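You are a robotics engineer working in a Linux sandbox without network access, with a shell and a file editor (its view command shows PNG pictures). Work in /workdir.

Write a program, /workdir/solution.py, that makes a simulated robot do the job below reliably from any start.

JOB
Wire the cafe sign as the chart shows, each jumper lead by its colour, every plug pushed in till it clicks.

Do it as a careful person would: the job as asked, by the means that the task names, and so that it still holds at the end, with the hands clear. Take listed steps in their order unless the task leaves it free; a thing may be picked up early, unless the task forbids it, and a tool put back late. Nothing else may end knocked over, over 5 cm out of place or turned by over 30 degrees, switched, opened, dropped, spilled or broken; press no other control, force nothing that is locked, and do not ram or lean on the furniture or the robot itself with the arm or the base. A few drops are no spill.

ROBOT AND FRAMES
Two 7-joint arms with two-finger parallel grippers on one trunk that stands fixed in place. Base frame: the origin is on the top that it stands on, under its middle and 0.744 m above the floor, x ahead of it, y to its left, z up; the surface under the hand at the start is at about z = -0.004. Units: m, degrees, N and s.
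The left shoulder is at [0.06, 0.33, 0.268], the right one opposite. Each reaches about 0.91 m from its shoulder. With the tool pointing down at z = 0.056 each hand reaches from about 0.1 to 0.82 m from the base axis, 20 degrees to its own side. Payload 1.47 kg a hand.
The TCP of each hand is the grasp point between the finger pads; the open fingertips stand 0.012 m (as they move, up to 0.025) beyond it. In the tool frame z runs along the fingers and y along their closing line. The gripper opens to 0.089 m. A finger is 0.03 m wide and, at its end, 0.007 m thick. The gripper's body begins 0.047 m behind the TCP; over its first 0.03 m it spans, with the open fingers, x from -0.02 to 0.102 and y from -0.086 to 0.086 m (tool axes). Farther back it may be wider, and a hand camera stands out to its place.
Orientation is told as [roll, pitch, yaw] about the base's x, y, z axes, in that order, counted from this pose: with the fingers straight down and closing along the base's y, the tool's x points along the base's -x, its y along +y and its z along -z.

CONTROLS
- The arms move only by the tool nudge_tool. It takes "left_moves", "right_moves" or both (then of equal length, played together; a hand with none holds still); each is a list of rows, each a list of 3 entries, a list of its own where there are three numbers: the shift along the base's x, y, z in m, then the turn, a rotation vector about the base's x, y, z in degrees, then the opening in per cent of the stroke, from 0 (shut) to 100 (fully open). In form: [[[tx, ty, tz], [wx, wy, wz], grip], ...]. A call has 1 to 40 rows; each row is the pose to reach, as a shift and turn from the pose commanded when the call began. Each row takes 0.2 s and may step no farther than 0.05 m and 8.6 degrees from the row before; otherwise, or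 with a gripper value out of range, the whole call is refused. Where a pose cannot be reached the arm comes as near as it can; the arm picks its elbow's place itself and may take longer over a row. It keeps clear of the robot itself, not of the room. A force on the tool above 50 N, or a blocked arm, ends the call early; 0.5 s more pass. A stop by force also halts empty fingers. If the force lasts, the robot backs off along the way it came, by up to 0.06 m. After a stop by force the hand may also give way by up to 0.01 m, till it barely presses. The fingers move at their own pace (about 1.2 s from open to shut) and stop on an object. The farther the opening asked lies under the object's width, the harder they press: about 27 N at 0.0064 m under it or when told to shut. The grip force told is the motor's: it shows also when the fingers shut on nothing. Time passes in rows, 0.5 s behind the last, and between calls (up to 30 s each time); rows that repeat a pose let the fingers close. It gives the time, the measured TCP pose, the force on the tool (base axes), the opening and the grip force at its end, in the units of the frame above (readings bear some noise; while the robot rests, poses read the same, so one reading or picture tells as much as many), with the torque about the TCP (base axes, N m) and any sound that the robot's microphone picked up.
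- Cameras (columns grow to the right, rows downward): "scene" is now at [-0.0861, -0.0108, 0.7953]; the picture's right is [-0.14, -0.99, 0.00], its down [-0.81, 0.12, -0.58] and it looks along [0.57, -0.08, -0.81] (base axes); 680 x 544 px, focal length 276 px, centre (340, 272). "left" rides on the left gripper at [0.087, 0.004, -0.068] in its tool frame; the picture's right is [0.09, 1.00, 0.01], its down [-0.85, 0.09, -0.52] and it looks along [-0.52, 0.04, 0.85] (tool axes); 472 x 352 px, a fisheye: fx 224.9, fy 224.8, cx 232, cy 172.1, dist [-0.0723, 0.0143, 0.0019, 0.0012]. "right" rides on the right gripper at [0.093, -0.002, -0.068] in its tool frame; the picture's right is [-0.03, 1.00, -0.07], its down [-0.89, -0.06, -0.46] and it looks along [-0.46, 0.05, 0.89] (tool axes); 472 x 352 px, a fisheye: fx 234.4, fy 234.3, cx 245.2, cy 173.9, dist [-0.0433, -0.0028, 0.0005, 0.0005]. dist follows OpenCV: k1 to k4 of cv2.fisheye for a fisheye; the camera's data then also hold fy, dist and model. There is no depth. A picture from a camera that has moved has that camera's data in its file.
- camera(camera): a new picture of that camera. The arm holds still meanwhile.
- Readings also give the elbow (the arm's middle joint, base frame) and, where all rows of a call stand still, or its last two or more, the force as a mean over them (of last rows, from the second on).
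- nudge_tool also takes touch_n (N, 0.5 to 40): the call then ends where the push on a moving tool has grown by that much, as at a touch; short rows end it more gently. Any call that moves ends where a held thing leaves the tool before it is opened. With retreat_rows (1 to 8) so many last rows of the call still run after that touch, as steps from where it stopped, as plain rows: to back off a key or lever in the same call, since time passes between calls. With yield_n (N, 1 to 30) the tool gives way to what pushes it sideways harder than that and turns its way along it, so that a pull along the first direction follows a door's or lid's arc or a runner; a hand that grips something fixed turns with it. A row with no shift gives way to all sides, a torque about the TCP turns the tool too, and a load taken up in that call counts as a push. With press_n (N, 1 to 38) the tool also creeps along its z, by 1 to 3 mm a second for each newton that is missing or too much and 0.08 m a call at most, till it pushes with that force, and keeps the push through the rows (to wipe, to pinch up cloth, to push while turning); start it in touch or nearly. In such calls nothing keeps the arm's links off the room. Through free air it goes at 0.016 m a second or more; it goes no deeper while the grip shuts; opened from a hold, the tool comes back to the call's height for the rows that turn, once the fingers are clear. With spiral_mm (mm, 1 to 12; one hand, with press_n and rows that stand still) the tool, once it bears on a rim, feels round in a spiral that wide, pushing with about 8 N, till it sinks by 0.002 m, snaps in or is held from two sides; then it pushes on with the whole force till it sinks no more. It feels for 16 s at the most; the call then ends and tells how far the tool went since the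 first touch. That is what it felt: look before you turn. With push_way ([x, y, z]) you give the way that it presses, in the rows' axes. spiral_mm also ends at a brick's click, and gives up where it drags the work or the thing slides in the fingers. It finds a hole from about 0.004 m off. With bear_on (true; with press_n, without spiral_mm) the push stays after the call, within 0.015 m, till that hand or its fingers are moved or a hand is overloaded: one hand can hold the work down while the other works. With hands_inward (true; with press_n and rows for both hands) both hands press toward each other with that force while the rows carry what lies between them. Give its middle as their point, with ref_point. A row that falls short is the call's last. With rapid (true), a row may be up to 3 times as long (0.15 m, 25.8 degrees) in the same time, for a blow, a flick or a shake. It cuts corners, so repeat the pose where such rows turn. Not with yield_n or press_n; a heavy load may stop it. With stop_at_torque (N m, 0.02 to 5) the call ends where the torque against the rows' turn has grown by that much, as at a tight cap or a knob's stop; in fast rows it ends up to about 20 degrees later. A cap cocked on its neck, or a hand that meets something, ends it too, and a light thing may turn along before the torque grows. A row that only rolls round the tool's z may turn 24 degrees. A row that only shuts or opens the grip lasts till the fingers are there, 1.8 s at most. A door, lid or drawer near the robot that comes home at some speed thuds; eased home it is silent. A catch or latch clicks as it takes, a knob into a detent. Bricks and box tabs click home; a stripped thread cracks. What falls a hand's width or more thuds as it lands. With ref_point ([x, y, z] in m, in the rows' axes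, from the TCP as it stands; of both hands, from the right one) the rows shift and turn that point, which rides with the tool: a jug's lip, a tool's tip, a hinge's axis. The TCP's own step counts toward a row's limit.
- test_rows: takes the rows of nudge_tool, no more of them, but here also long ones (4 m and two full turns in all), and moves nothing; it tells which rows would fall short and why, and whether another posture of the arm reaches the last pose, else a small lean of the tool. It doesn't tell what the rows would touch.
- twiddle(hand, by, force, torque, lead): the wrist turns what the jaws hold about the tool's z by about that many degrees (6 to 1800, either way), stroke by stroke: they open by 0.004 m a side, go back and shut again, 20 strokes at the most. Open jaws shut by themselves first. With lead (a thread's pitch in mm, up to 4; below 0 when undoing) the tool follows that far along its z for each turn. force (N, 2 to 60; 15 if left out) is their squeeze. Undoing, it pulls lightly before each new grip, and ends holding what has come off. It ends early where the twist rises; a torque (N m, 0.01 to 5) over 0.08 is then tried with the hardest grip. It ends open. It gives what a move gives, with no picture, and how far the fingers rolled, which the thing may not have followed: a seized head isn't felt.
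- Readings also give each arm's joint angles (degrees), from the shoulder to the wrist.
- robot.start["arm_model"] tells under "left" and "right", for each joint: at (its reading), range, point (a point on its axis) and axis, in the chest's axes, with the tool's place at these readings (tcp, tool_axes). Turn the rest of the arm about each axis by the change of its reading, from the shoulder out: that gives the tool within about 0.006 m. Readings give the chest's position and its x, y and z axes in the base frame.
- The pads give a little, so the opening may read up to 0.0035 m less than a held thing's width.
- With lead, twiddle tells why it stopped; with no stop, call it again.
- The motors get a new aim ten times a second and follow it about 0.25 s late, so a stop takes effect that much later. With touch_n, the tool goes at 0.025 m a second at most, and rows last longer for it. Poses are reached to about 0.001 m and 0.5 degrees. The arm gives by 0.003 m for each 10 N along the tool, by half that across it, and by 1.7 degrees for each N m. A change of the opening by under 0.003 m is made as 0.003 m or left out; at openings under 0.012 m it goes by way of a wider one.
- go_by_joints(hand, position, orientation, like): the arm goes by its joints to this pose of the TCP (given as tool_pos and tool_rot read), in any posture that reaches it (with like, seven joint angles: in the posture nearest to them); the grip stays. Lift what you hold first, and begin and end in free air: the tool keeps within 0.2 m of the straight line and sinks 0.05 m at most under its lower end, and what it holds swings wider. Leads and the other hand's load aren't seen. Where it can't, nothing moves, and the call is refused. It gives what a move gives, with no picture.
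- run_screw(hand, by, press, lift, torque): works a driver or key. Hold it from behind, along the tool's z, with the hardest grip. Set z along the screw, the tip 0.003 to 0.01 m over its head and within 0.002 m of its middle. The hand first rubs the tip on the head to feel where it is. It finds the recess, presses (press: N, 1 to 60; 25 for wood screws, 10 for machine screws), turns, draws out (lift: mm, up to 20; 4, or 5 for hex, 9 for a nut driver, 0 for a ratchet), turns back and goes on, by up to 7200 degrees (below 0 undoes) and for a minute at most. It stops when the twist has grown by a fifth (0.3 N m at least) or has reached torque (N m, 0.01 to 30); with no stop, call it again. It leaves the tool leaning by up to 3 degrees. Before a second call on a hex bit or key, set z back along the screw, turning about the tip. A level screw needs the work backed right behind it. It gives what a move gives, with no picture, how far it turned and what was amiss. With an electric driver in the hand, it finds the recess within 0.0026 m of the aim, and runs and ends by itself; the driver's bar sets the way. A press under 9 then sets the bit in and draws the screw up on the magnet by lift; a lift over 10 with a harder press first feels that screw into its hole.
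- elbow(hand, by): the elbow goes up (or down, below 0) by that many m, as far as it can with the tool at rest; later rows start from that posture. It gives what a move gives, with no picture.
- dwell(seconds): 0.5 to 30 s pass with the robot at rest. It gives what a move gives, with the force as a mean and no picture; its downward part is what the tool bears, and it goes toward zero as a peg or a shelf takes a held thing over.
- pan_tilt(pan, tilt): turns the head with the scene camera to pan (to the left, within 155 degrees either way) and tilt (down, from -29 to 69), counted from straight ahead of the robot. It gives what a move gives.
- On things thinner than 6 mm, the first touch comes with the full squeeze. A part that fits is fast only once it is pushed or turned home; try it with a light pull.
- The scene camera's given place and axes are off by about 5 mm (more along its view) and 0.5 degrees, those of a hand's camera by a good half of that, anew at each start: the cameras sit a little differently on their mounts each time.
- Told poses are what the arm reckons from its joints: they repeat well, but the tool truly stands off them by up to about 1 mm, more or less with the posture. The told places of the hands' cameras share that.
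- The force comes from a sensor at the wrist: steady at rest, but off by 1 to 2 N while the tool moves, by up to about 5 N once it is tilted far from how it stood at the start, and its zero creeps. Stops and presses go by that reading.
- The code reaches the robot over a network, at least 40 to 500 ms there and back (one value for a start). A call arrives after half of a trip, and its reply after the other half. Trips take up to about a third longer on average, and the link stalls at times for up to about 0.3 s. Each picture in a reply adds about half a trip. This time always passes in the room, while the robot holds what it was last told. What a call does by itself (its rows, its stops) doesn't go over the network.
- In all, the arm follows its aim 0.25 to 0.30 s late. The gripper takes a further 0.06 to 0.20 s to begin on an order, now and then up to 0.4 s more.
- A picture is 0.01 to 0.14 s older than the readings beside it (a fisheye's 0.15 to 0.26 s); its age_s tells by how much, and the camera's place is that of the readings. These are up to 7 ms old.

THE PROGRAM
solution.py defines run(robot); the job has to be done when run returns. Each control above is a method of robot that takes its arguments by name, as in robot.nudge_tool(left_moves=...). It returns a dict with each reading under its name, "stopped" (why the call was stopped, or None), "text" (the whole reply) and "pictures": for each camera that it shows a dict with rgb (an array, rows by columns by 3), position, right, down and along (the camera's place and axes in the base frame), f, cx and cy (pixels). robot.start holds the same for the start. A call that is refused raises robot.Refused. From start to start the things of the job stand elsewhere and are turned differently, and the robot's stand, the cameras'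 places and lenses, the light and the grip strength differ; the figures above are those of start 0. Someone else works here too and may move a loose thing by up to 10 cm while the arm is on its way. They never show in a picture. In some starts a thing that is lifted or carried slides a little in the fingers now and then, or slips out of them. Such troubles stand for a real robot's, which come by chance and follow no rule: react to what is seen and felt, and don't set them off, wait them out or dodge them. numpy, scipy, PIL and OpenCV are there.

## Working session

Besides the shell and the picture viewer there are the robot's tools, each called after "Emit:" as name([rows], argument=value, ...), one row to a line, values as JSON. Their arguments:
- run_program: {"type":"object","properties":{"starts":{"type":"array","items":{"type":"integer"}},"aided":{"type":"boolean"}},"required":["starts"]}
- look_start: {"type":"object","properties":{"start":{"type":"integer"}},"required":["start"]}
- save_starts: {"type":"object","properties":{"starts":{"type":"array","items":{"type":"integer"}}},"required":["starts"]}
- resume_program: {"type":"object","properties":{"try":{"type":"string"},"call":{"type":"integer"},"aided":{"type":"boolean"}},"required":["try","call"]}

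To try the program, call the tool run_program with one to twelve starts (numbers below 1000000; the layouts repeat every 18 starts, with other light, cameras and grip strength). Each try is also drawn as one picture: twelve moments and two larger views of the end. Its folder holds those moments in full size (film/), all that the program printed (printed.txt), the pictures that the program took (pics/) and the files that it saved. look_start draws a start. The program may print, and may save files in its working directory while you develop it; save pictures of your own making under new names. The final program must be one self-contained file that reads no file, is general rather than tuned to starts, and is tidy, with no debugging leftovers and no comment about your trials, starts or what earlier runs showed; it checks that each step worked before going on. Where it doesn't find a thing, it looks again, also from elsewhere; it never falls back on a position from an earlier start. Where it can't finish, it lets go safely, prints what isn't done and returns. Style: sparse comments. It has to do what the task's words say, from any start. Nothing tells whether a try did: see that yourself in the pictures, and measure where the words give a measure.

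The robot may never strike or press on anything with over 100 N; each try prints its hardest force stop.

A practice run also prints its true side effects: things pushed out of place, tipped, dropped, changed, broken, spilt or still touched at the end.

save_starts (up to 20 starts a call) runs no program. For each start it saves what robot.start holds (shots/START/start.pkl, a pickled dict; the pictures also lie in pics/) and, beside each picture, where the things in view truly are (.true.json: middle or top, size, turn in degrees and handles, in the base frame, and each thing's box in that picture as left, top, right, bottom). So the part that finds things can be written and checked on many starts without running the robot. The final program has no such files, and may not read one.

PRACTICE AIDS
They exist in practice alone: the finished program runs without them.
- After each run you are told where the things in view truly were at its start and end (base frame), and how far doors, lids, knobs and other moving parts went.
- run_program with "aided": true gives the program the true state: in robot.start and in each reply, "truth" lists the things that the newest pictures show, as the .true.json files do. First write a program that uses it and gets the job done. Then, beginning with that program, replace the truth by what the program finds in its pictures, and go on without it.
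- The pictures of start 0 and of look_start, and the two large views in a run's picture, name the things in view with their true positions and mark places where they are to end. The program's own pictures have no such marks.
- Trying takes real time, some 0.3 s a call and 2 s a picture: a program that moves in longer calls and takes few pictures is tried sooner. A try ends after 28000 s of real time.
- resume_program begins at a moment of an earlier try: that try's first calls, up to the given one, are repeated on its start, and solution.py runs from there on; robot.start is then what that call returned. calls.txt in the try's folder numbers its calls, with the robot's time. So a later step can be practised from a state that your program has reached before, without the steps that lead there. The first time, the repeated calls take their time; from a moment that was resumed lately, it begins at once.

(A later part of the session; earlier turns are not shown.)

```bash
cd /workdir && cat src/g_job.py
```

```text
# ---------------------------------------------------------------- holding and plugging

OPEN = 0.027
HOME_HEIGHT, HOP_HEIGHT, CARRY_HEIGHT = 0.012, 0.085, 0.29
LEANS = np.radians(range(-180, 180, 15))


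def stop(centre, azimuth, tilt):
    """A point on a way: the place of the held plug's middle, and the tool's attitude."""
    return np.array([*centre, azimuth, tilt])


class Hold:
    """A plug's seat between the fingertips; slant is the tool's tilt when the plug is level."""

    def __init__(self, slant):
        self.slant, self.upright = slant, slant - np.pi / 2
        self.axis = np.array([np.cos(slant), 0, np.sin(slant)])
        back = np.array([np.sin(slant), 0, -np.cos(slant)])
        self.centre = np.array([-0.015, 0, 0.0245]) + 0.005 * back + (0.03 * np.cos(slant) - 0.0085) * self.axis

    def pose(self, point):
        axes = tool_axes(*point[3:])
        return point[:3] - axes @ self.centre, axes

    def poses(self, stops):
        points = [stops[0]]
        for a, b in zip(stops, stops[1:]):
            points += list(np.linspace(a, b, int(norm(b[3:] - a[3:]) / 0.22) + 2)[1:])
        return [self.pose(point) for point in points]

    def stop_at(self, plug, above=0.0):
        return stop(plug.centre + above * UP, bearing(plug.axis), self.slant + np.arcsin(plug.axis[2]))

    def tip(self, pose):
        return pose[0] + pose[1] @ (self.centre + PIN_TIP * self.axis)


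class Funnel:
    """Where a socket's funnel-shaped mouth probably is, given the places at which the pin stuck."""

    def __init__(self, hole, lean):
        steps = np.arange(-30, 31) * 0.0003
        self.places = lattice(hole, heading(lean), heading(lean + np.pi / 2), steps, steps)
        self.levels = hole[2] + steps
        spread = 1 + (steps[:, None] / 0.0016) ** 2 + (steps / 0.001) ** 2
        self.odds = spread[..., None] ** -2.2 * (1 + (steps / 0.0012) ** 2) ** -1.5

    def stuck_at(self, tip):
        off = norm((self.places - tip)[..., :2])[..., None]
        due = self.levels - 0.8 * np.maximum(0.003 - off, 0)
        self.odds *= (np.exp(-0.5 * ((tip[2] - due) / 0.0003) ** 2) + 0.002) * np.where(off < 0.0008, 0.1, 1)

    def aim(self):
        chance = ndimage.gaussian_filter(self.odds.sum(-1), 2)
        x, y, _ = self.places[np.unravel_index(chance.argmax(), chance.shape)]
        return np.array([x, y, self.levels[self.odds.sum((0, 1)).argmax()]])


def push_down(rig, hand, gap):
    """Pushes down, giving way sideways, till a click or till nothing sinks; then takes the load off.

    Gives whether it clicked and the tool's pose at the deepest."""
    rest, start = rig.force(hand), rig.pose(hand)[0]
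    asked, drift = -(gap + 0.003) * UP, np.zeros(3)
    reply = rig.shift(hand, asked, 0.001, rest=2)
    level, load = np.inf, 0
    for _ in range(45):
        force, height = rig.force(hand) - rest, rig.pose(hand)[0][2]
        if height < level - 0.00025:
            level, load = height, max(force[2], 2)
        if reply.get("heard") or force[2] > min(1.2 * load + 6, 42) or height < start[2] - gap - 0.016:
            break
        aside = force * (1, 1, 0)
        drift += 0.00004 * aside
        step = 0.00025 * aside + (norm(aside) < 3) * (drift - 0.0018 * UP)
        reply, asked = rig.shift(hand, step, rest=2), asked + step
    deepest = rig.pose(hand)
    say('push', reply.get("heard"), 'load', load, 'force', force)
    rig.shift(hand, deepest[0] - start - asked, 0.004, rest=2)
    return bool(reply.get("heard")), deepest


# ---------------------------------------------------------------- the job

class Job:
    def __init__(self, robot):
        self.rig = Rig(robot)
        self.sign = self.chart = None
        self.signs, self.wiring, self.plugged = {}, [], []

    def refurnish(self, more=()):
        self.rig.furnish(self.sign, self.chart, [*self.plugged, *more])

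    def survey(self):
        rig = self.rig
        scene = View(rig.state["pictures"]["scene"])
        self.sign, _ = find_sign(scene)
        self.chart, _ = find_chart(scene)
        self.refurnish()
        for hand in HANDS:
            rig.grip(hand, OPEN)
            side, yaw = SIDE[hand], np.degrees(self.sign.yaw)
            sightings = []
            for v, distance, azimuth, tilt in ((-0.07, 0.27, 180, 0), (0.12, 0.27, 180, 0), (0, 0.3, -90, 40),
                                               (0, 0.2, 0, 20), (0.02, 0.27, 90, -20)):
                view = rig.look_at(hand, self.sign.place((0.02, side * v, 0)), distance,
                                   [(yaw + side * azimuth + d, tilt) for d in (-20, 0, 20)])
                holes = spot_holes(view, self.sign)
                if holes:
                    sightings.append((view, holes))
            self.sign, rig.mount[hand], sag = fit_sign(self.sign, sightings)
            say('sign', hand, self.sign.origin, self.sign.yaw, self.sign.scale, rig.mount[hand], sag, [len(h) for _, h in sightings])
            self.signs[hand] = self.sign
            self.refurnish()
        view = rig.look_at("right", self.chart.place(0, 0.18), 0.28,
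                           [(np.degrees(self.chart.yaw) + d, tilt) for d in (-10, 0, 10) for tilt in (-30, -38)])
        self.wiring = read_chart(view, self.chart)
        say(self.wiring)

    # ------------------------------------------------------------ planning

    def high(self, point, height):
        return np.array([point[0], point[1], self.sign.origin[2] + height])

    def plug_stops(self, hold, name, lean):
        hole = self.sign.socket(name)
        home = hole + HOME_HEIGHT * UP
        back = home - 0.07 * tool_axes(lean, hold.upright)[:, 2]
        return [stop(point, lean, hold.upright) for point in (hole + HOP_HEIGHT * UP, home, back, back + 0.07 * UP)]

    def landing_stops(self, hold, spot, lean):
        """A way on which the hanging plug touches down at the spot and lies over."""
        stops = []
        for back, height, hang, tilt in ((-0.025, CARRY_HEIGHT, 0.06, 0), (-0.02, 0.225, 0.06, 0.2),
                                         (0.04, 0.185, 0.04, 0.5), (0.11, 0.14, 0.015, 0.8)):
            place = spot.centre - back * spot.axis + hang * heading(lean)
            stops.append(stop(self.high(place, height), lean, tilt * hold.upright))
        return stops

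    def cost_at(self, hand, hold, point):
        """How awkward a stop is for the arm, and how near it brings the hand to the wired leads."""
        arm, (place, axes) = self.rig.arms[hand], hold.pose(point)
        cost = self.rig.entry(hand, [(place, axes)])[0]
        for _, a, b in self.wiring:
            if a in self.plugged and b in self.plugged:
                arch = np.linspace(self.sign.socket(a), self.sign.socket(b), 8) + 0.035 * UP
                cost += shortfall(max(gaps(place + arm.hand_balls @ axes.T, arm.hand_radii, arch, np.zeros(8)), 0), 0.05)
        return cost

    def lean_costs(self, hand, hold, name):
        return np.array([self.cost_at(hand, hold, self.plug_stops(hold, name, lean)[1]) for lean in LEANS])

    def landing_spots(self, anchor, target):
        """Places on the letters where a lead's free plug may wait, each with the cost of going on from there."""
        hold = Hold(np.radians(48))
        later = {hand: self.lean_costs(hand, hold, target).min() for hand in HANDS}
        spots = []
        for azimuth in np.radians(range(0, 360, 3)):
            spot = Plug(self.sign.socket(anchor) + LANDING_REACH * heading(azimuth) + PLUG_HALF * UP, heading(azimuth))
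            u, v, _ = self.sign.local(spot.centre)
            if -0.112 < u < -0.06 and abs(v) < 0.145:
                stops = [hold.stop_at(spot) + stop(np.zeros(3), d, 0) for d in (-0.3, -0.1, 0.1, 0.3)]
                cost = min(later[hand] + np.mean([min(self.cost_at(hand, hold, point), 4) for point in stops]) for hand in HANDS)
                spots.append((cost + 2 * shortfall(0.167 - abs(v), 0.06) + 2 * shortfall(u + 0.129, 0.05), spot))
        return sorted(spots, key=lambda option: option[0])

    def plan_first(self, hand, hold, ends):
        """The socket for a lead's first plug, the stops to it and the posture to set out from."""
        options = []
        for first, second in (ends, ends[::-1]):
            now = self.lean_costs(hand, hold, first)
            self.refurnish([first])
            for after, spot in self.landing_spots(first, second):
                under = 3 * shortfall(abs(wrap(LEANS - bearing(spot.axis))), 2.4)
                options += [(cost + after, first, lean, spot) for cost, lean in zip(now + under, LEANS)]
            self.refurnish()
        for cost, name, lean, spot in sorted(options, key=lambda option: option[0])[:80]:
            stops = self.landing_stops(hold, spot, lean) + self.plug_stops(hold, name, lean)
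            strain, posture = self.rig.entry(hand, hold.poses(stops))
            if np.isfinite(cost + strain):
                say('plan', hand, name, 'lean', np.degrees(lean), 'spot', self.sign.local(spot.centre), np.degrees(bearing(spot.axis)), cost, strain)
                return name, stops, posture
        raise Trouble("no way to a socket")

    def plan_second(self, plug, name):
        """The hand and hold for a lead's second plug, its stops to the plug and on to the socket, and its posture."""
        options, azimuth = [], bearing(plug.axis)
        for hand, slant in itertools.product(HANDS, (52, 47, 42)):
            hold = Hold(np.radians(slant))
            cost = self.cost_at(hand, hold, hold.stop_at(plug))
            if np.isfinite(cost):
                options += [(cost + more + 0.15 * abs(wrap(lean - azimuth)), hand, hold, azimuth + wrap(lean - azimuth))
                            for more, lean in zip(self.lean_costs(hand, hold, name), LEANS) if np.isfinite(more)]
        for cost, hand, hold, lean in sorted(options, key=lambda option: option[0]):
            at = hold.stop_at(plug)
            picking = [stop(self.high(plug.centre, 0.16), azimuth, at[4] / 2), hold.stop_at(plug, 0.07), at]
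            plugging = [stop(self.high(plug.centre - 0.03 * plug.axis, HOP_HEIGHT), *at[3:]), *self.plug_stops(hold, name, lean)]
            strain, posture = self.rig.entry(hand, hold.poses(picking + plugging))
            if np.isfinite(strain):
                say('plan2', hand, name, 'slant', np.degrees(hold.slant), 'az', np.degrees(azimuth), 'lean', np.degrees(lean), cost, strain)
                return hand, hold, picking, plugging, posture
        raise Trouble("no way to the plug")

    # ------------------------------------------------------------ handling

    def pick(self, hand, hold, colour, plug, stops):
        """Grips the plug, and gives the hold that came of it."""
        rig = self.rig
        rig.glide(hand, hold.poses([*stops[:-1], hold.stop_at(plug, 0.025)]))
        plug = self.look_again(hand, colour, plug)
        for _ in range(2):
            rig.glide(hand, [hold.pose(hold.stop_at(plug, 0.014))])
        rig.nudge(hand, between([rig.pose(hand), hold.pose(hold.stop_at(plug))], 0.002), touch_n=4)
        if not 0.0105 < rig.grip(hand, 0) < 0.0165:
            raise Trouble("the fingers missed the plug")
        place, axes = rig.pose(hand)
        hold = Hold(np.arctan2(plug.axis @ axes[:, 2], plug.axis @ axes[:, 0]))
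        hold.centre = (plug.centre - place) @ axes * (1, 0, 1)
        self.look_held(hand, hold, colour)
        return hold

    def aim(self, hand, hold, target, axes):
        for _ in range(4):
            self.rig.nudge(hand, [(target - hold.tip((0, axes)), axes)] * 3)
            if norm((hold.tip(self.rig.pose(hand)) - target)[:2]) < 0.0005:
                break

    def plug_in(self, hand, hold, colour, name, stops):
        rig, lean = self.rig, stops[-1][3]
        hole = self.signs[hand].socket(name)
        rig.glide(hand, hold.poses([*stops[:-3], stop(hole + 0.04 * UP, lean, hold.upright)]), 0.015)
        self.look_held(hand, hold, colour)
        funnel, swerve = Funnel(hole, lean), np.zeros(3)
        for _ in range(10):
            self.aim(hand, hold, funnel.aim() - swerve + 0.0025 * UP, tool_axes(lean, hold.upright))
            above = hold.tip(rig.pose(hand))
            clicked, deepest = push_down(rig, hand, 0.0025)
            tip = hold.tip(deepest)
            say('peck', name, clicked, (1000 * (funnel.aim() - hole)).round(1), (1000 * (above - hole)).round(1), (1000 * (tip - hole)).round(1))
            if clicked or tip[2] < funnel.aim()[2] - 0.0045:
                break
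            funnel.stuck_at(tip)
            swerve = (swerve + (tip - above) * (1, 1, 0)) / 2
            rig.shift(hand, 0.005 * UP)
        rig.grip(hand, OPEN)
        rig.glide(hand, hold.poses(stops[-2:]))
        if not clicked:
            raise Trouble("no click")
        self.plugged.append(name)
        self.refurnish()

    def first_plug(self, colour, ends):
        rig, hold = self.rig, Hold(np.radians(52))
        plugs = self.search(colour)
        top = self.high(np.mean([plug.centre for plug in plugs], 0), CARRY_HEIGHT)
        options = []
        for plug, hand in itertools.product(plugs, HANDS):
            stops = [stop(top, bearing(plug.axis), 0), hold.stop_at(plug, 0.07), hold.stop_at(plug)]
            cost, posture = rig.entry(hand, hold.poses(stops))
            options.append((cost + plug.crowding, hand, plug, stops, posture))
        cost, hand, plug, picking, posture = min(options, key=lambda option: option[0])
        say('pick', colour, hand, plug.centre, np.degrees(bearing(plug.axis)), [round(float(o[0]), 2) for o in options])
        if not np.isfinite(cost):
            raise Trouble("no way to the plug")
        rig.take_turn(hand, posture)
        name, plugging, posture = self.plan_first(hand, hold, ends)
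        hold = self.pick(hand, hold, colour, plug, picking)
        rig.glide(hand, hold.poses(picking[-2::-1]))
        rig.travel(hand, posture, 0.33, 0.7)
        rig.call("dwell", seconds=3)
        self.plug_in(hand, hold, colour, name, plugging)

    def second_plug(self, colour, name):
        plug, = self.search(colour)
        hand, hold, picking, plugging, posture = self.plan_second(plug, name)
        self.rig.take_turn(hand, posture)
        hold = self.pick(hand, hold, colour, plug, picking)
        self.plug_in(hand, hold, colour, name, plugging)

    def work(self):
        self.survey()
        for colour, *ends in self.wiring:
            self.first_plug(colour, ends)
            self.second_plug(colour, [name for name in ends if name not in self.plugged][0])
        for hand in HANDS:
            self.rig.travel(hand, PARKED)


LANDING_REACH = 0.2


def run(robot):
    Job(robot).work()
```

```bash
cd /workdir && cat src/f_rig.py dev/aid.py dev/hooks.py dev/truth.py dev/tr.sh
```

```text
PARKED = np.radians([45, -28, -65, 112, -24, 84, -10])


def between(poses, stride=0.03, swing=0.12):
    """The way through these poses in short steps, without the first."""
    steps = []
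    for (p, a), (q, b) in zip(poses, poses[1:]):
        w = turn_vector(b @ a.T)
        n = int(max(1, np.ceil(norm(q - p) / stride), np.ceil(norm(w) / swing)))
        steps += [(p + (q - p) * k / n, turn(w * k / n) @ a) for k in range(1, n + 1)]
    return steps


def shortfall(value, enough):
    return np.maximum(1 - value / enough, 0) ** 2


class Rig:
    """The robot, and its ways around what stands near it."""

    def __init__(self, robot):
        self.robot, self.state = robot, dict(robot.start)
        self.arms = {hand: Arm(hand, robot.start) for hand in HANDS}
        self.opening = {hand: self.state[hand + "_opening"] for hand in HANDS}
        self.mount = {camera: np.zeros(6) for camera in (*HANDS, "scene")}
        self.table, self.tall, self.low = 0.0, [], []

    def furnish(self, sign, chart, plugged=()):
        square = np.eye(3)
        self.table = sign.origin[2] - SIGN_HEIGHT * sign.scale
        self.tall = chart.boxes() + [(np.array([-0.09, 0, 0.45]), square, np.array([0.07, 0.07, 0.45]))]
        self.low = sign.boxes() + [((self.table - 0.5) * UP, square, np.array([2, 2, 0.5]))]
        self.low += [(sign.socket(name), square, np.array([0.006, 0.006, 0.031])) for name in plugged]

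    def call(self, control, **arguments):
        reply = getattr(self.robot, control)(**arguments)
        self.state.update(reply)
        return reply

    def pose(self, hand):
        return told_pose(self.state, hand)

    def joints(self, hand):
        return np.radians(self.state[hand + "_joint angles"])

    def force(self, hand):
        return np.array(self.state[hand + "_contact_force"], float)

    def look(self, camera):
        return View(self.call("camera", camera=camera)["pictures"][camera]).remount(self.mount[camera])

    def clearance(self, hand, q, other_q):
        """The room to spare around an arm, for rows of joint angles."""
        arm, other = self.arms[hand], self.arms[OTHER[hand]]
        balls, radii = np.hstack(arm.bulk(q)), np.concatenate([arm.radii, arm.hand_radii])
        link = np.concatenate([arm.link, [6] * len(arm.hand_radii)])
        room = [(box_distance(balls, box) - radii - margin)[:, link > 0].min(1)
                for boxes, margin in ((self.tall, 0.03), (self.low, np.where(link < 6, 0.03, 0.003))) for box in boxes]
        room.append(gaps(balls, radii, np.hstack(other.bulk(other_q)), radii) - 0.04)
        for near, far in ((link <= 1, link >= 4), (link == 2, link >= 5)):
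            room.append(gaps(balls[:, near], radii[near], balls[:, far], radii[far]) - 0.015)
        room.append(gaps(balls[:, link == 3], radii[link == 3], balls[:, link == 6], radii[link == 6]))
        return np.min(room, 0)

    def strain(self, hand, q):
        """How awkward rows of joint angles are to work in, with the other arm parked."""
        arm = self.arms[hand]
        room, agility = self.clearance(hand, q, PARKED), arm.agility(q)
        spare = np.minimum(q - arm.low, arm.high - q).min(1)
        cost = 3 * shortfall(room, 0.015) + 6 * shortfall(agility, 0.12) + 2 * shortfall(spare, 0.4)
        return np.where((room > 0) & (agility > 0.035) & (spare > 0.1), cost, np.inf)

    def entry(self, hand, poses):
        """The cost of working along these poses, and the posture at the first to do it from."""
        arm = self.arms[hand]
        q = arm.postures(*poses[-1])
        cost = self.strain(hand, q) if len(q) else np.zeros(0)
        q, cost = q[np.isfinite(cost)], cost[np.isfinite(cost)]
        if not len(q):
            return np.inf, None
        if len(poses) > 1:
            some = slice(None, None, 1 + len(q) // 24)
            trail = arm.follow(q[some], between(poses[::-1], 0.04, 0.16))
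            strains = self.strain(hand, trail.reshape(-1, 7)).reshape(len(trail), -1)
            q, cost = trail[-1], cost[some] + strains.max(0) / 2
        cost = cost + 0.08 * norm(q - self.joints(hand))
        return cost.min(), q[cost.argmin()]

    def _open_way(self, hand, corners, height, lean):
        q = np.vstack([np.linspace(a, b, int(np.abs(b - a).max() / 0.06) + 2) for a, b in zip(corners, corners[1:])])
        place, axes = self.arms[hand].pose(q)
        if place[:, 2].min() < min(height, place[[0, -1], 2].min() - 0.01):
            return False
        if axes[:, 2, 2].max() > max(-np.cos(lean), axes[[0, -1], 2, 2].max() + 0.05):
            return False
        room = self.clearance(hand, q, self.joints(OTHER[hand]))
        return room.min() > min(0.01, room[[0, -1]].min() - 0.003)

    def route(self, hand, goal, height, lean):
        """Postures on a free way to the goal, with the tool above a height and leaning little."""
        arm, here = self.arms[hand], self.joints(hand)
        if self._open_way(hand, [here, goal], height, lean):
            return [here, goal]
        middle = arm.pose([here, goal])[0].mean(0) * (1, 1, 0)
        places = [middle + (height + 0.05) * UP, middle + (height + 0.14) * UP, np.array([0.42, SIDE[hand] * 0.3, 0.38])]
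        vias = np.vstack([arm.postures(place, tool_axes(azimuth, 0))[::3]
                          for place in places for azimuth in np.radians(range(0, 360, 45))])
        for via in vias[np.argsort(norm(vias - here) + norm(vias - goal))]:
            if self._open_way(hand, [here, via, goal], height, lean):
                return [here, via, goal]
        raise Trouble(f"the {hand} arm finds no free way")

    def travel(self, hand, goal, height=0.2, lean=1.5):
        corners = self.route(hand, goal, self.table + height, lean)
        for a, b in zip(corners, corners[1:]):
            for q in np.linspace(a, b, int(np.ceil(np.abs(b - a).max() / 0.7 - 0.15)) + 1)[1:]:
                (place,), (axes,) = self.arms[hand].pose(q)
                angles = Rotation.from_matrix(axes @ TOOL_DOWN).as_euler("xyz", degrees=True)
                try:
                    reply = self.call("go_by_joints", hand=hand, position=place.tolist(),
                                      orientation=angles.tolist(), like=np.degrees(q).tolist())
                except self.robot.Refused as refusal:
                    raise Trouble(f"the {hand} arm can't go on: {refusal}") from None
                if reply["stopped"]:
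                    raise Trouble(f"the {hand} arm was stopped: {reply['stopped']}")

    def nudge(self, hand, steps, **options):
        """Moves the tool through poses that lie a row apart."""
        place, axes = self.pose(hand)
        grip = float(np.clip(100 * self.opening[hand] / STROKE, 0, 100))
        rows = [[(p - place).tolist(), np.degrees(turn_vector(a @ axes.T)).tolist(), grip] for p, a in steps]
        return self.call("nudge_tool", **{hand + "_moves": rows}, **options)

    def shift(self, hand, by, stride=0.03, rest=0, **options):
        place, axes = self.pose(hand)
        steps = between([(place, axes), (place + by, axes)], stride)
        return self.nudge(hand, steps + steps[-1:] * rest, **options)

    def glide(self, hand, poses, stride=0.03):
        """Moves the tool through free air along straight lines."""
        steps = between([self.pose(hand), *poses], stride)
        for first in range(0, len(steps), 40):
            part = steps[first:first + 40]
            reply = self.nudge(hand, part)
            if reply["stopped"] or norm(self.pose(hand)[0] - part[-1][0]) > 0.012:
                raise Trouble(f"the {hand} hand fell short: {reply['stopped']}")

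    def grip(self, hand, opening):
        self.opening[hand] = opening
        self.nudge(hand, [self.pose(hand)] * 3)
        return self.state[hand + "_opening"]

    def take_turn(self, hand, posture):
        """Gets the other arm out of the way and this one to the posture."""
        self.travel(OTHER[hand], PARKED)
        self.travel(hand, posture)

    def look_at(self, hand, target, distance, attitudes):
        """A picture of the target, taken in the easiest of these attitudes of the tool."""
        ways = [self.entry(hand, [self.arms[hand].viewpoint(target, distance, tool_axes(*np.radians(attitude)))])
                for attitude in attitudes]
        cost, posture = min(ways, key=lambda way: way[0])
        if not np.isfinite(cost):
            raise Trouble(f"the {hand} camera can't get there")
        self.take_turn(hand, posture)
        self.call("dwell", seconds=0.5)
        return self.look(hand)

def _loose(job, colour):
    return [p for p in true_plugs(SPY.truth[colour]) if all(norm(p.centre - job.sign.socket(n) - 0.011 * UP) > 0.006 for n in job.plugged)]
def _search(job, colour):
    SPY.colour = colour
    ps = _loose(job, colour); m = np.mean([p.centre for p in ps], 0)
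    hand = 'left' if job.sign.local(m)[1] > 0.2 else 'right' if job.sign.local(m)[1] < -0.2 else max(HANDS, key=lambda h: norm(job.rig.joints(h) - PARKED))
    job.rig.look_at(hand, m, 0.3 if len(ps) == 2 else 0.24, [(a, 15) for a in ((-90, 90) if len(ps) == 2 else (0, 180))])
    ps = _loose(job, colour)
    say('found', [(p.centre.tolist(), job.sign.local(p.centre).round(3).tolist(), round(np.degrees(bearing(p.axis))), p.axis[2].round(2).item()) for p in ps])
    return ps
def _again(job, hand, colour, plug):
    job.rig.look(hand)
    p = min(_loose(job, colour), key=lambda p: norm(p.centre - plug.centre))
    if norm(p.centre - plug.centre) > 0.002: say('MOVED', p.centre - plug.centre)
    return p
def _held(job, hand, hold, colour):
    job.rig.look(hand); place, axes = job.rig.pose(hand)
    p = min(true_plugs(SPY.truth[colour]), key=lambda p: norm(p.centre - place))
    say('held', (1000 * ((p.centre - place) @ axes - hold.centre)).round(1), np.degrees(np.arccos(min(1, abs(p.axis @ axes @ hold.axis)))).round(1), job.rig.state[hand + '_opening'], job.rig.state[hand + '_grasp_force'])
Job.search, Job.look_again, Job.look_held = _search, _again, _held


import pickle as _pickle, time as _time, traceback as _tb
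class _Spy:
    colour = None
    def __init__(s, robot):
        s._r = robot; s.start = robot.start; s.Refused = robot.Refused; s.n = 0; s.log = []; s.truth = {}
        s.out = open('trace.txt', 'w')
        s._note('start', {}, robot.start)
    def _note(s, name, kw, r):
        s.log.append((s.n, name, kw, {k: v for k, v in r.items() if k not in ('pictures', 'text')}))
        if r.get('truth'):
            for c in COLOURS:
                t = [x for x in r['truth'] if x['name'].startswith(c)]
                if len(t) == 3: s.truth[c] = t
        known = ('left_', 'right_', 'chest', 'head', 'pictures', 'text', 'truth', 'arm_model')
        odd = {k: v for k, v in r.items() if not k.startswith(known) and k not in ('t', 'taken') and 'allow a turn' not in k and v is not None}
        h = kw.get('hand') or kw.get('camera') or ('left' if 'left_moves' in kw else 'right' if 'right_moves' in kw else None)
        line = f"{s.n} t={r.get('t')} {name} {h} " + str({k: v for k, v in kw.items() if k in ('touch_n', 'press_n', 'spiral_mm')} or '')
        if h in HANDS and h+'_tool_pos' in r:
            line += f" {r[h+'_tool_pos']} {r[h+'_tool_rot']} F{r[h+'_contact_force']} op {r[h+'_opening']} g{r[h+'_grasp_force']}"
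            if name == 'go_by_joints': line += f" q{np.round(r[h+'_joint angles']).astype(int).tolist()} dq {np.abs(np.array(r[h+'_joint angles'])-kw['like']).max():.1f}"
        if s.colour in s.truth and name != 'camera': line += ' | ' + ' '.join(f"{x['centre']}y{x['yaw']:.0f}t{x['tilt']}" for x in s.truth[s.colour] if 'plug' in x['name'])
        s.out.write(line + (f' {odd}' if odd else '') + '\n'); s.out.flush()
    def say(s, *a):
        s.out.write('# ' + ' '.join(str(np.round(x, 4).tolist()) if isinstance(x, (np.ndarray, float, np.floating)) else str(x) for x in a) + '\n'); s.out.flush()
    def __getattr__(s, name):
        def f(**kw):
            try: r = getattr(s._r, name)(**kw)
            except s._r.Refused as e:
                s.n += 1; s.log.append((s.n, name, kw, str(e))); s.say(s.n, 'REFUSED', name, e); raise
            s.n += 1; s._note(name, kw, r); return r
        return f
SPY = None
def say(*a): SPY.say(*a)
_run = run
def run(robot):
    global SPY
    SPY = _Spy(robot); t = _time.process_time()
    try: _run(SPY)
    except Exception: say(_tb.format_exc()); print(_tb.format_exc()[-70:])
    finally:
        say('cpu', _time.process_time() - t); _pickle.dump(SPY.log, open('log.pkl', 'wb'))

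def true_plugs(things):
    lead = [t for t in things if 'lead' in t['name']][0]; out = []
    for t in things:
        if 'plug' in t['name']:
            c = np.array(t['centre']); a = heading(np.radians(t['yaw'] - 90)); tl = np.radians(t['tilt'])
            opts = [s * a * np.sin(tl) + z * UP * np.cos(tl) for s in (1, -1) for z in (-1, 1)]
            d = [norm(np.array(lead['corners']) - (c - 0.02 * o)).min() for o in opts]
            o = opts[int(np.argmin(d))] if min(d) < 0.012 else max(opts[::2], key=lambda o: o @ (c - lead['centre']))
            out.append(Plug(c, o))
    return out
#!/bin/bash
# tr.sh run from to : compact trace
awk -v a=$2 -v b=$3 '$1!="#"{n=$1} n+0>=a && n+0<=b' runs/$1/trace.txt | sed 's/nudge_tool/N/; s/go_by_joints/J/; s/ left / L /; s/ right / R /; s/, /,/g; s/\b0\././g; s/ t=[0-9.None]*//; s/ q\[[^]]*\]//' | cut -c1-${4:-260}
```

```bash
cd /workdir && ls runs | tail -4; ls runs/013_start0 runs/013_start0/pics | head -50; tail -22 runs/013_start0/trace.txt | sed 's/nudge_tool/N/; s/, /,/g; s/\b0\././g' | cut -c1-330 | head -12; echo; tail -22 runs/013_start9/trace.txt | sed 's/nudge_tool/N/; s/, /,/g; s/\b0\././g' | cut -c1-330| head -12; grep -h "# push" runs/013_*/trace.txt
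```

```text
012_start9
013_start0
013_start14
013_start9
runs/013_start0:
calls.txt
film
film.png
log.pkl
pics
printed.txt
solution.py
trace.txt

runs/013_start0/pics:
000_left.json
000_left.png
000_right.json
000_right.png
000_scene.json
000_scene.png
010_left.json
010_left.png
014_left.json
014_left.png
018_left.json
018_left.png
027_left.json
027_left.png
032_left.json
032_left.png
043_right.json
043_right.png
046_right.json
046_right.png
051_right.json
051_right.png
060_right.json
060_right.png
064_right.json
064_right.png
069_right.json
069_right.png
074_right.json
074_right.png
083_right.json
083_right.png
089_right.json
089_right.png
102_right.json
102_right.png
120_right.json
120_right.png
128_right.json
105 t=None camera right 
106 t=154.4 N right  [.423,-.0634,.0896] [.1,41.9,-44.8] F[-1.0,.4,-.2] op .0275 g0.1 | [.412,-.052,.051]y-135t80 [.555,-.184,.056]y-165t1
107 t=155.2 N right  [.424,-.0637,.091] [.1,41.9,-45.3] F[-1.1,.5,.0] op .0275 g0.1 | [.412,-.052,.051]y-135t80 [.555,-.184,.056]y-165t1
108 t=157.4 N right {'touch_n': 4} [.4229,-.0627,.0757] [.1,41.9,-44.8] F[-1.0,.4,-.1] op .0275 g0.0 | [.412,-.052,.051]y-135t80 [.555,-.184,.056]y-165t1
109 t=159.2 N right  [.4229,-.0627,.0755] [.1,41.9,-44.9] F[-1.0,.5,-.2] op .0181 g26.4 | [.413,-.052,.051]y-132t81 [.555,-.184,.056]y-165t1
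# Traceback (most recent call last):
  File "solution.py",line 1058,in run
    try: _run(SPY)
         ~~~~^^^^^
  File "solution.py",line 986,in run
    Job(robot).work()
    ~~~~~~~~~~~~~~~^^

245 t=None camera left 
246 t=446.0 N left  [.4003,.0116,.0907] [.1,37.2,8.1] F[.3,-.4,.6] op .0265 g0.1 | [.387,.009,.05]y-82t75 [.511,.136,.057]y60t0
247 t=447.8 N left  [.4006,.0098,.0896] [-.5,36.6,7.8] F[.3,-.1,-.1] op .0265 g0.1 | [.387,.009,.05]y-82t75 [.511,.136,.057]y60t0
248 t=450.1 N left {'touch_n': 4} [.4015,.0111,.0769] [.1,37.2,8.1] F[.3,-.6,.4] op .0265 g0.0 | [.387,.009,.05]y-82t75 [.511,.136,.057]y60t0
249 t=452.0 N left  [.4014,.0112,.0768] [.1,37.2,8.1] F[.2,-.5,.2] op .018 g26.9 | [.387,.008,.05]y-86t76 [.511,.136,.057]y60t0
# Traceback (most recent call last):
  File "solution.py",line 1058,in run
    try: _run(SPY)
         ~~~~^^^^^
  File "solution.py",line 986,in run
    Job(robot).work()
    ~~~~~~~~~~~~~~~^^
# push snap load 15.7 force [-0.3, 0.0, 15.7]
# push snap load 11.0 force [1.4, 0.5, 11.0]
# push snap load 8.3 force [0.6, -0.3, 8.3]
# push snap load 10.1 force [1.8, -2.1, 10.1]
# push snap load 15.5 force [2.7, 1.3, 15.5]
# push snap load 8.0 force [0.1, 0.3, 8.0]
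# push snap load 16.4 force [0.9, -0.7, 16.4]
# push snap load 10.7 force [0.3, -0.9, 10.7]
# push snap load 16.6 force [1.7, 0.9, 16.6]
# push snap load 12.3 force [-0.4, -0.2, 12.3]
# push snap load 14.2 force [1.1, -0.9, 14.2]
# push snap load 15.7 force [1.6, 1.3, 15.7]
# push snap load 15.7 force [2.2, 1.5, 15.7]
# push snap load 9.0 force [0.0, 0.4, 9.0]
# push snap load 16.0 force [0.1, 0.1, 16.0]
# push snap load 8.0 force [1.2, 1.2, 8.0]
```

```bash
cd /workdir && ls runs/013_start0/pics | tail -8; ls runs/013_start9/pics | tail -6; cat tmp/mont.py; cat dev/ld.py; ls runs/013_start14/pics | grep png | tr '\n' ' '
```

```text
089_right.json
089_right.png
102_right.json
102_right.png
120_right.json
120_right.png
128_right.json
128_right.png
259_right.json
259_right.png
281_right.json
281_right.png
288_left.json
288_left.png
import sys, cv2, numpy as np
def mont(ims, cols):
    h=max(i.shape[0] for i in ims); w=max(i.shape[1] for i in ims)
    rows=(len(ims)+cols-1)//cols
    o=np.zeros((rows*h,cols*w,3),np.uint8)
    for k,i in enumerate(ims):
        o[k//cols*h:k//cols*h+i.shape[0],k%cols*w:k%cols*w+i.shape[1]]=i
    return o
if __name__=='__main__':
    out,cols,sc=sys.argv[1],int(sys.argv[2]),float(sys.argv[3])
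    ims=[]
    for f in sys.argv[4:]:
        i=cv2.imread(f); i=cv2.resize(i,None,fx=sc,fy=sc,interpolation=cv2.INTER_CUBIC if sc>1 else cv2.INTER_AREA)
        cv2.putText(i,f[-26:],(3,12),0,0.4,(0,255,255),1)
        ims.append(i)
    cv2.imwrite(out,mont(ims,cols))
import sys,glob,pickle,time,json; sys.path[:0]=['/workdir/dev','/workdir/tmp']
exec(''.join(open(f).read() for f in sorted(glob.glob('/workdir/src/*.py'))))
from fake import Fake
from mont import mont
np.set_printoptions(precision=4,suppress=True,linewidth=200)
def pic(f):
    f=f.rsplit('.',1)[0] if f.endswith(('.png','.json')) else f
    p=json.load(open(f+'.json')); p['rgb']=cv2.imread(f+'.png')[...,::-1]; return p
def say(*a): print('#',*a)
000_left.png 000_right.png 000_scene.png 010_left.png 014_left.png 019_left.png 026_left.png 031_left.png 044_right.png 047_right.png 051_right.png 061_right.png 065_right.png 070_right.png 075_right.png 085_right.png 091_right.png 105_right.png 123_right.png 133_left.png 139_left.png 141_left.png 159_left.png 164_left.png 170_left.png 177_left.png 196_left.png 204_right.png 210_right.png 212_right.png 236_right.png 240_right.png 246_right.png 253_right.png 274_right.png 284_left.png 289_left.png 291_left.png 311_left.png 320_left.png 325_left.png 337_left.png 354_left.png 363_right.png 368_right.png 370_right.png 389_right.png 393_right.png 399_right.png 405_right.png 423_right.png 432_left.png 438_left.png 440_left.png 
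```

```bash
cd /workdir && python3 tmp/mont.py tmp/a.png 2 1.6 runs/013_start0/pics/120_right.png runs/013_start0/pics/128_right.png runs/013_start9/pics/281_right.png runs/013_start9/pics/288_left.png
```

```text
(no output)
```

View /workdir/tmp/a.png

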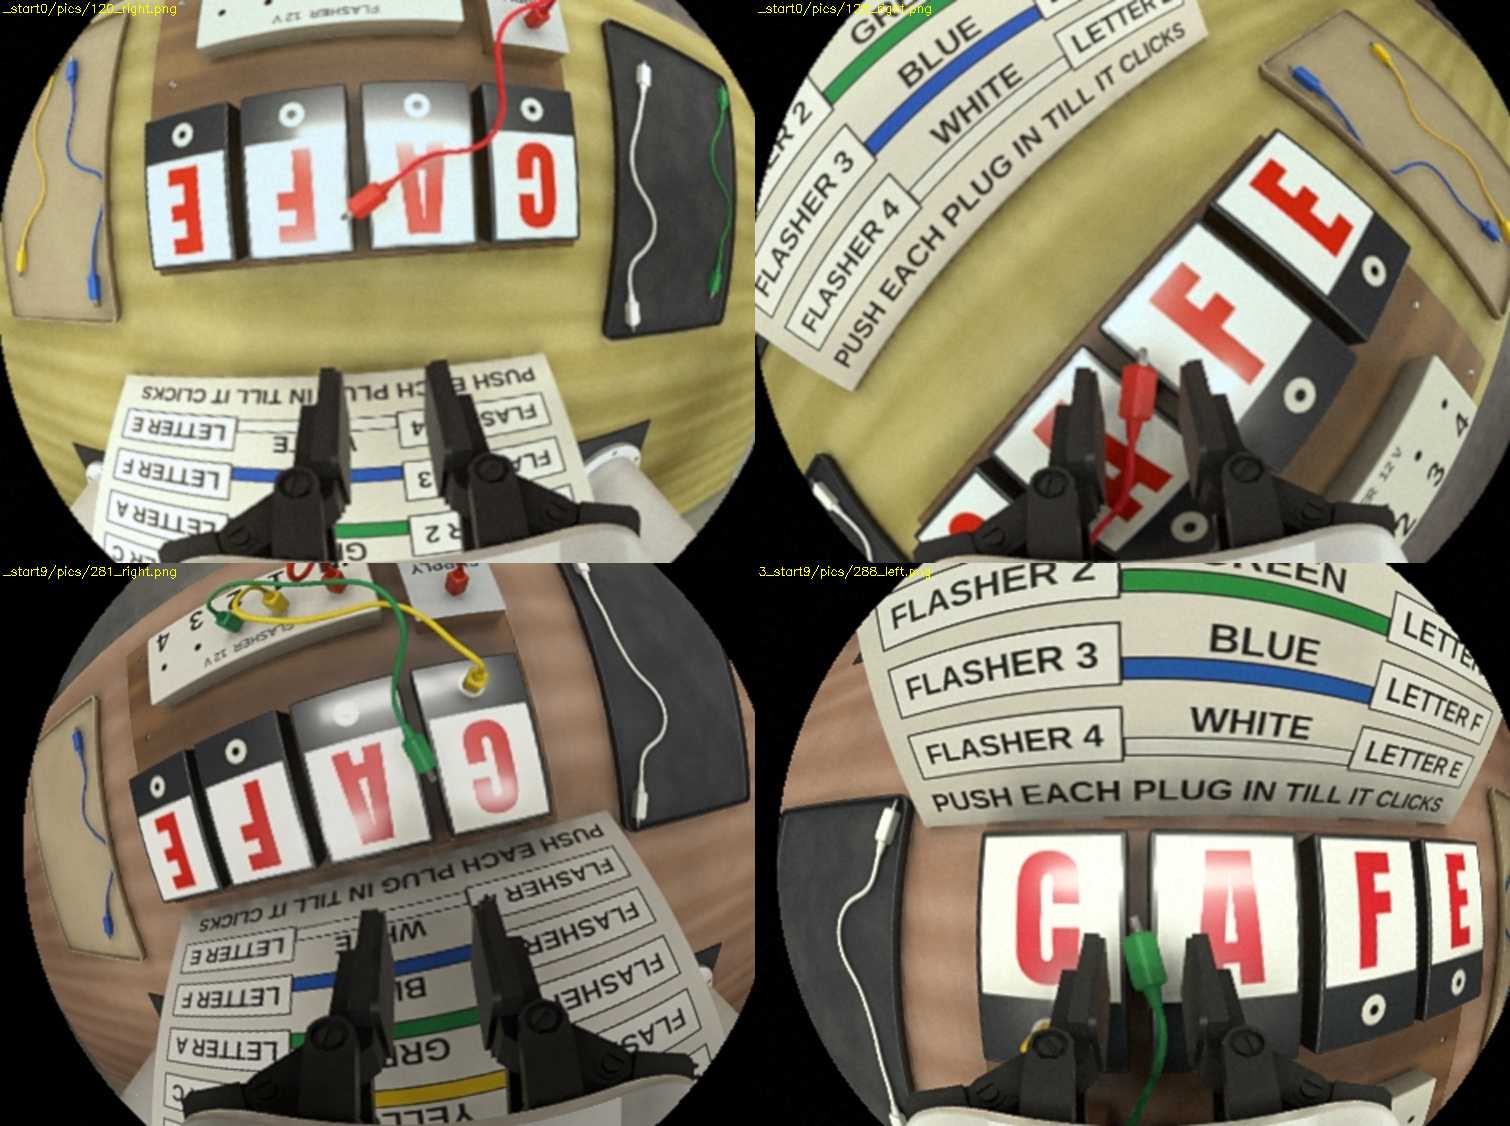

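```bash
cd /workdir && P=runs/013_start14/pics; python3 tmp/mont.py tmp/a.png 2 1.6 $P/423_right.png $P/432_left.png $P/438_left.png $P/440_left.png
```

```text
(no output)
```

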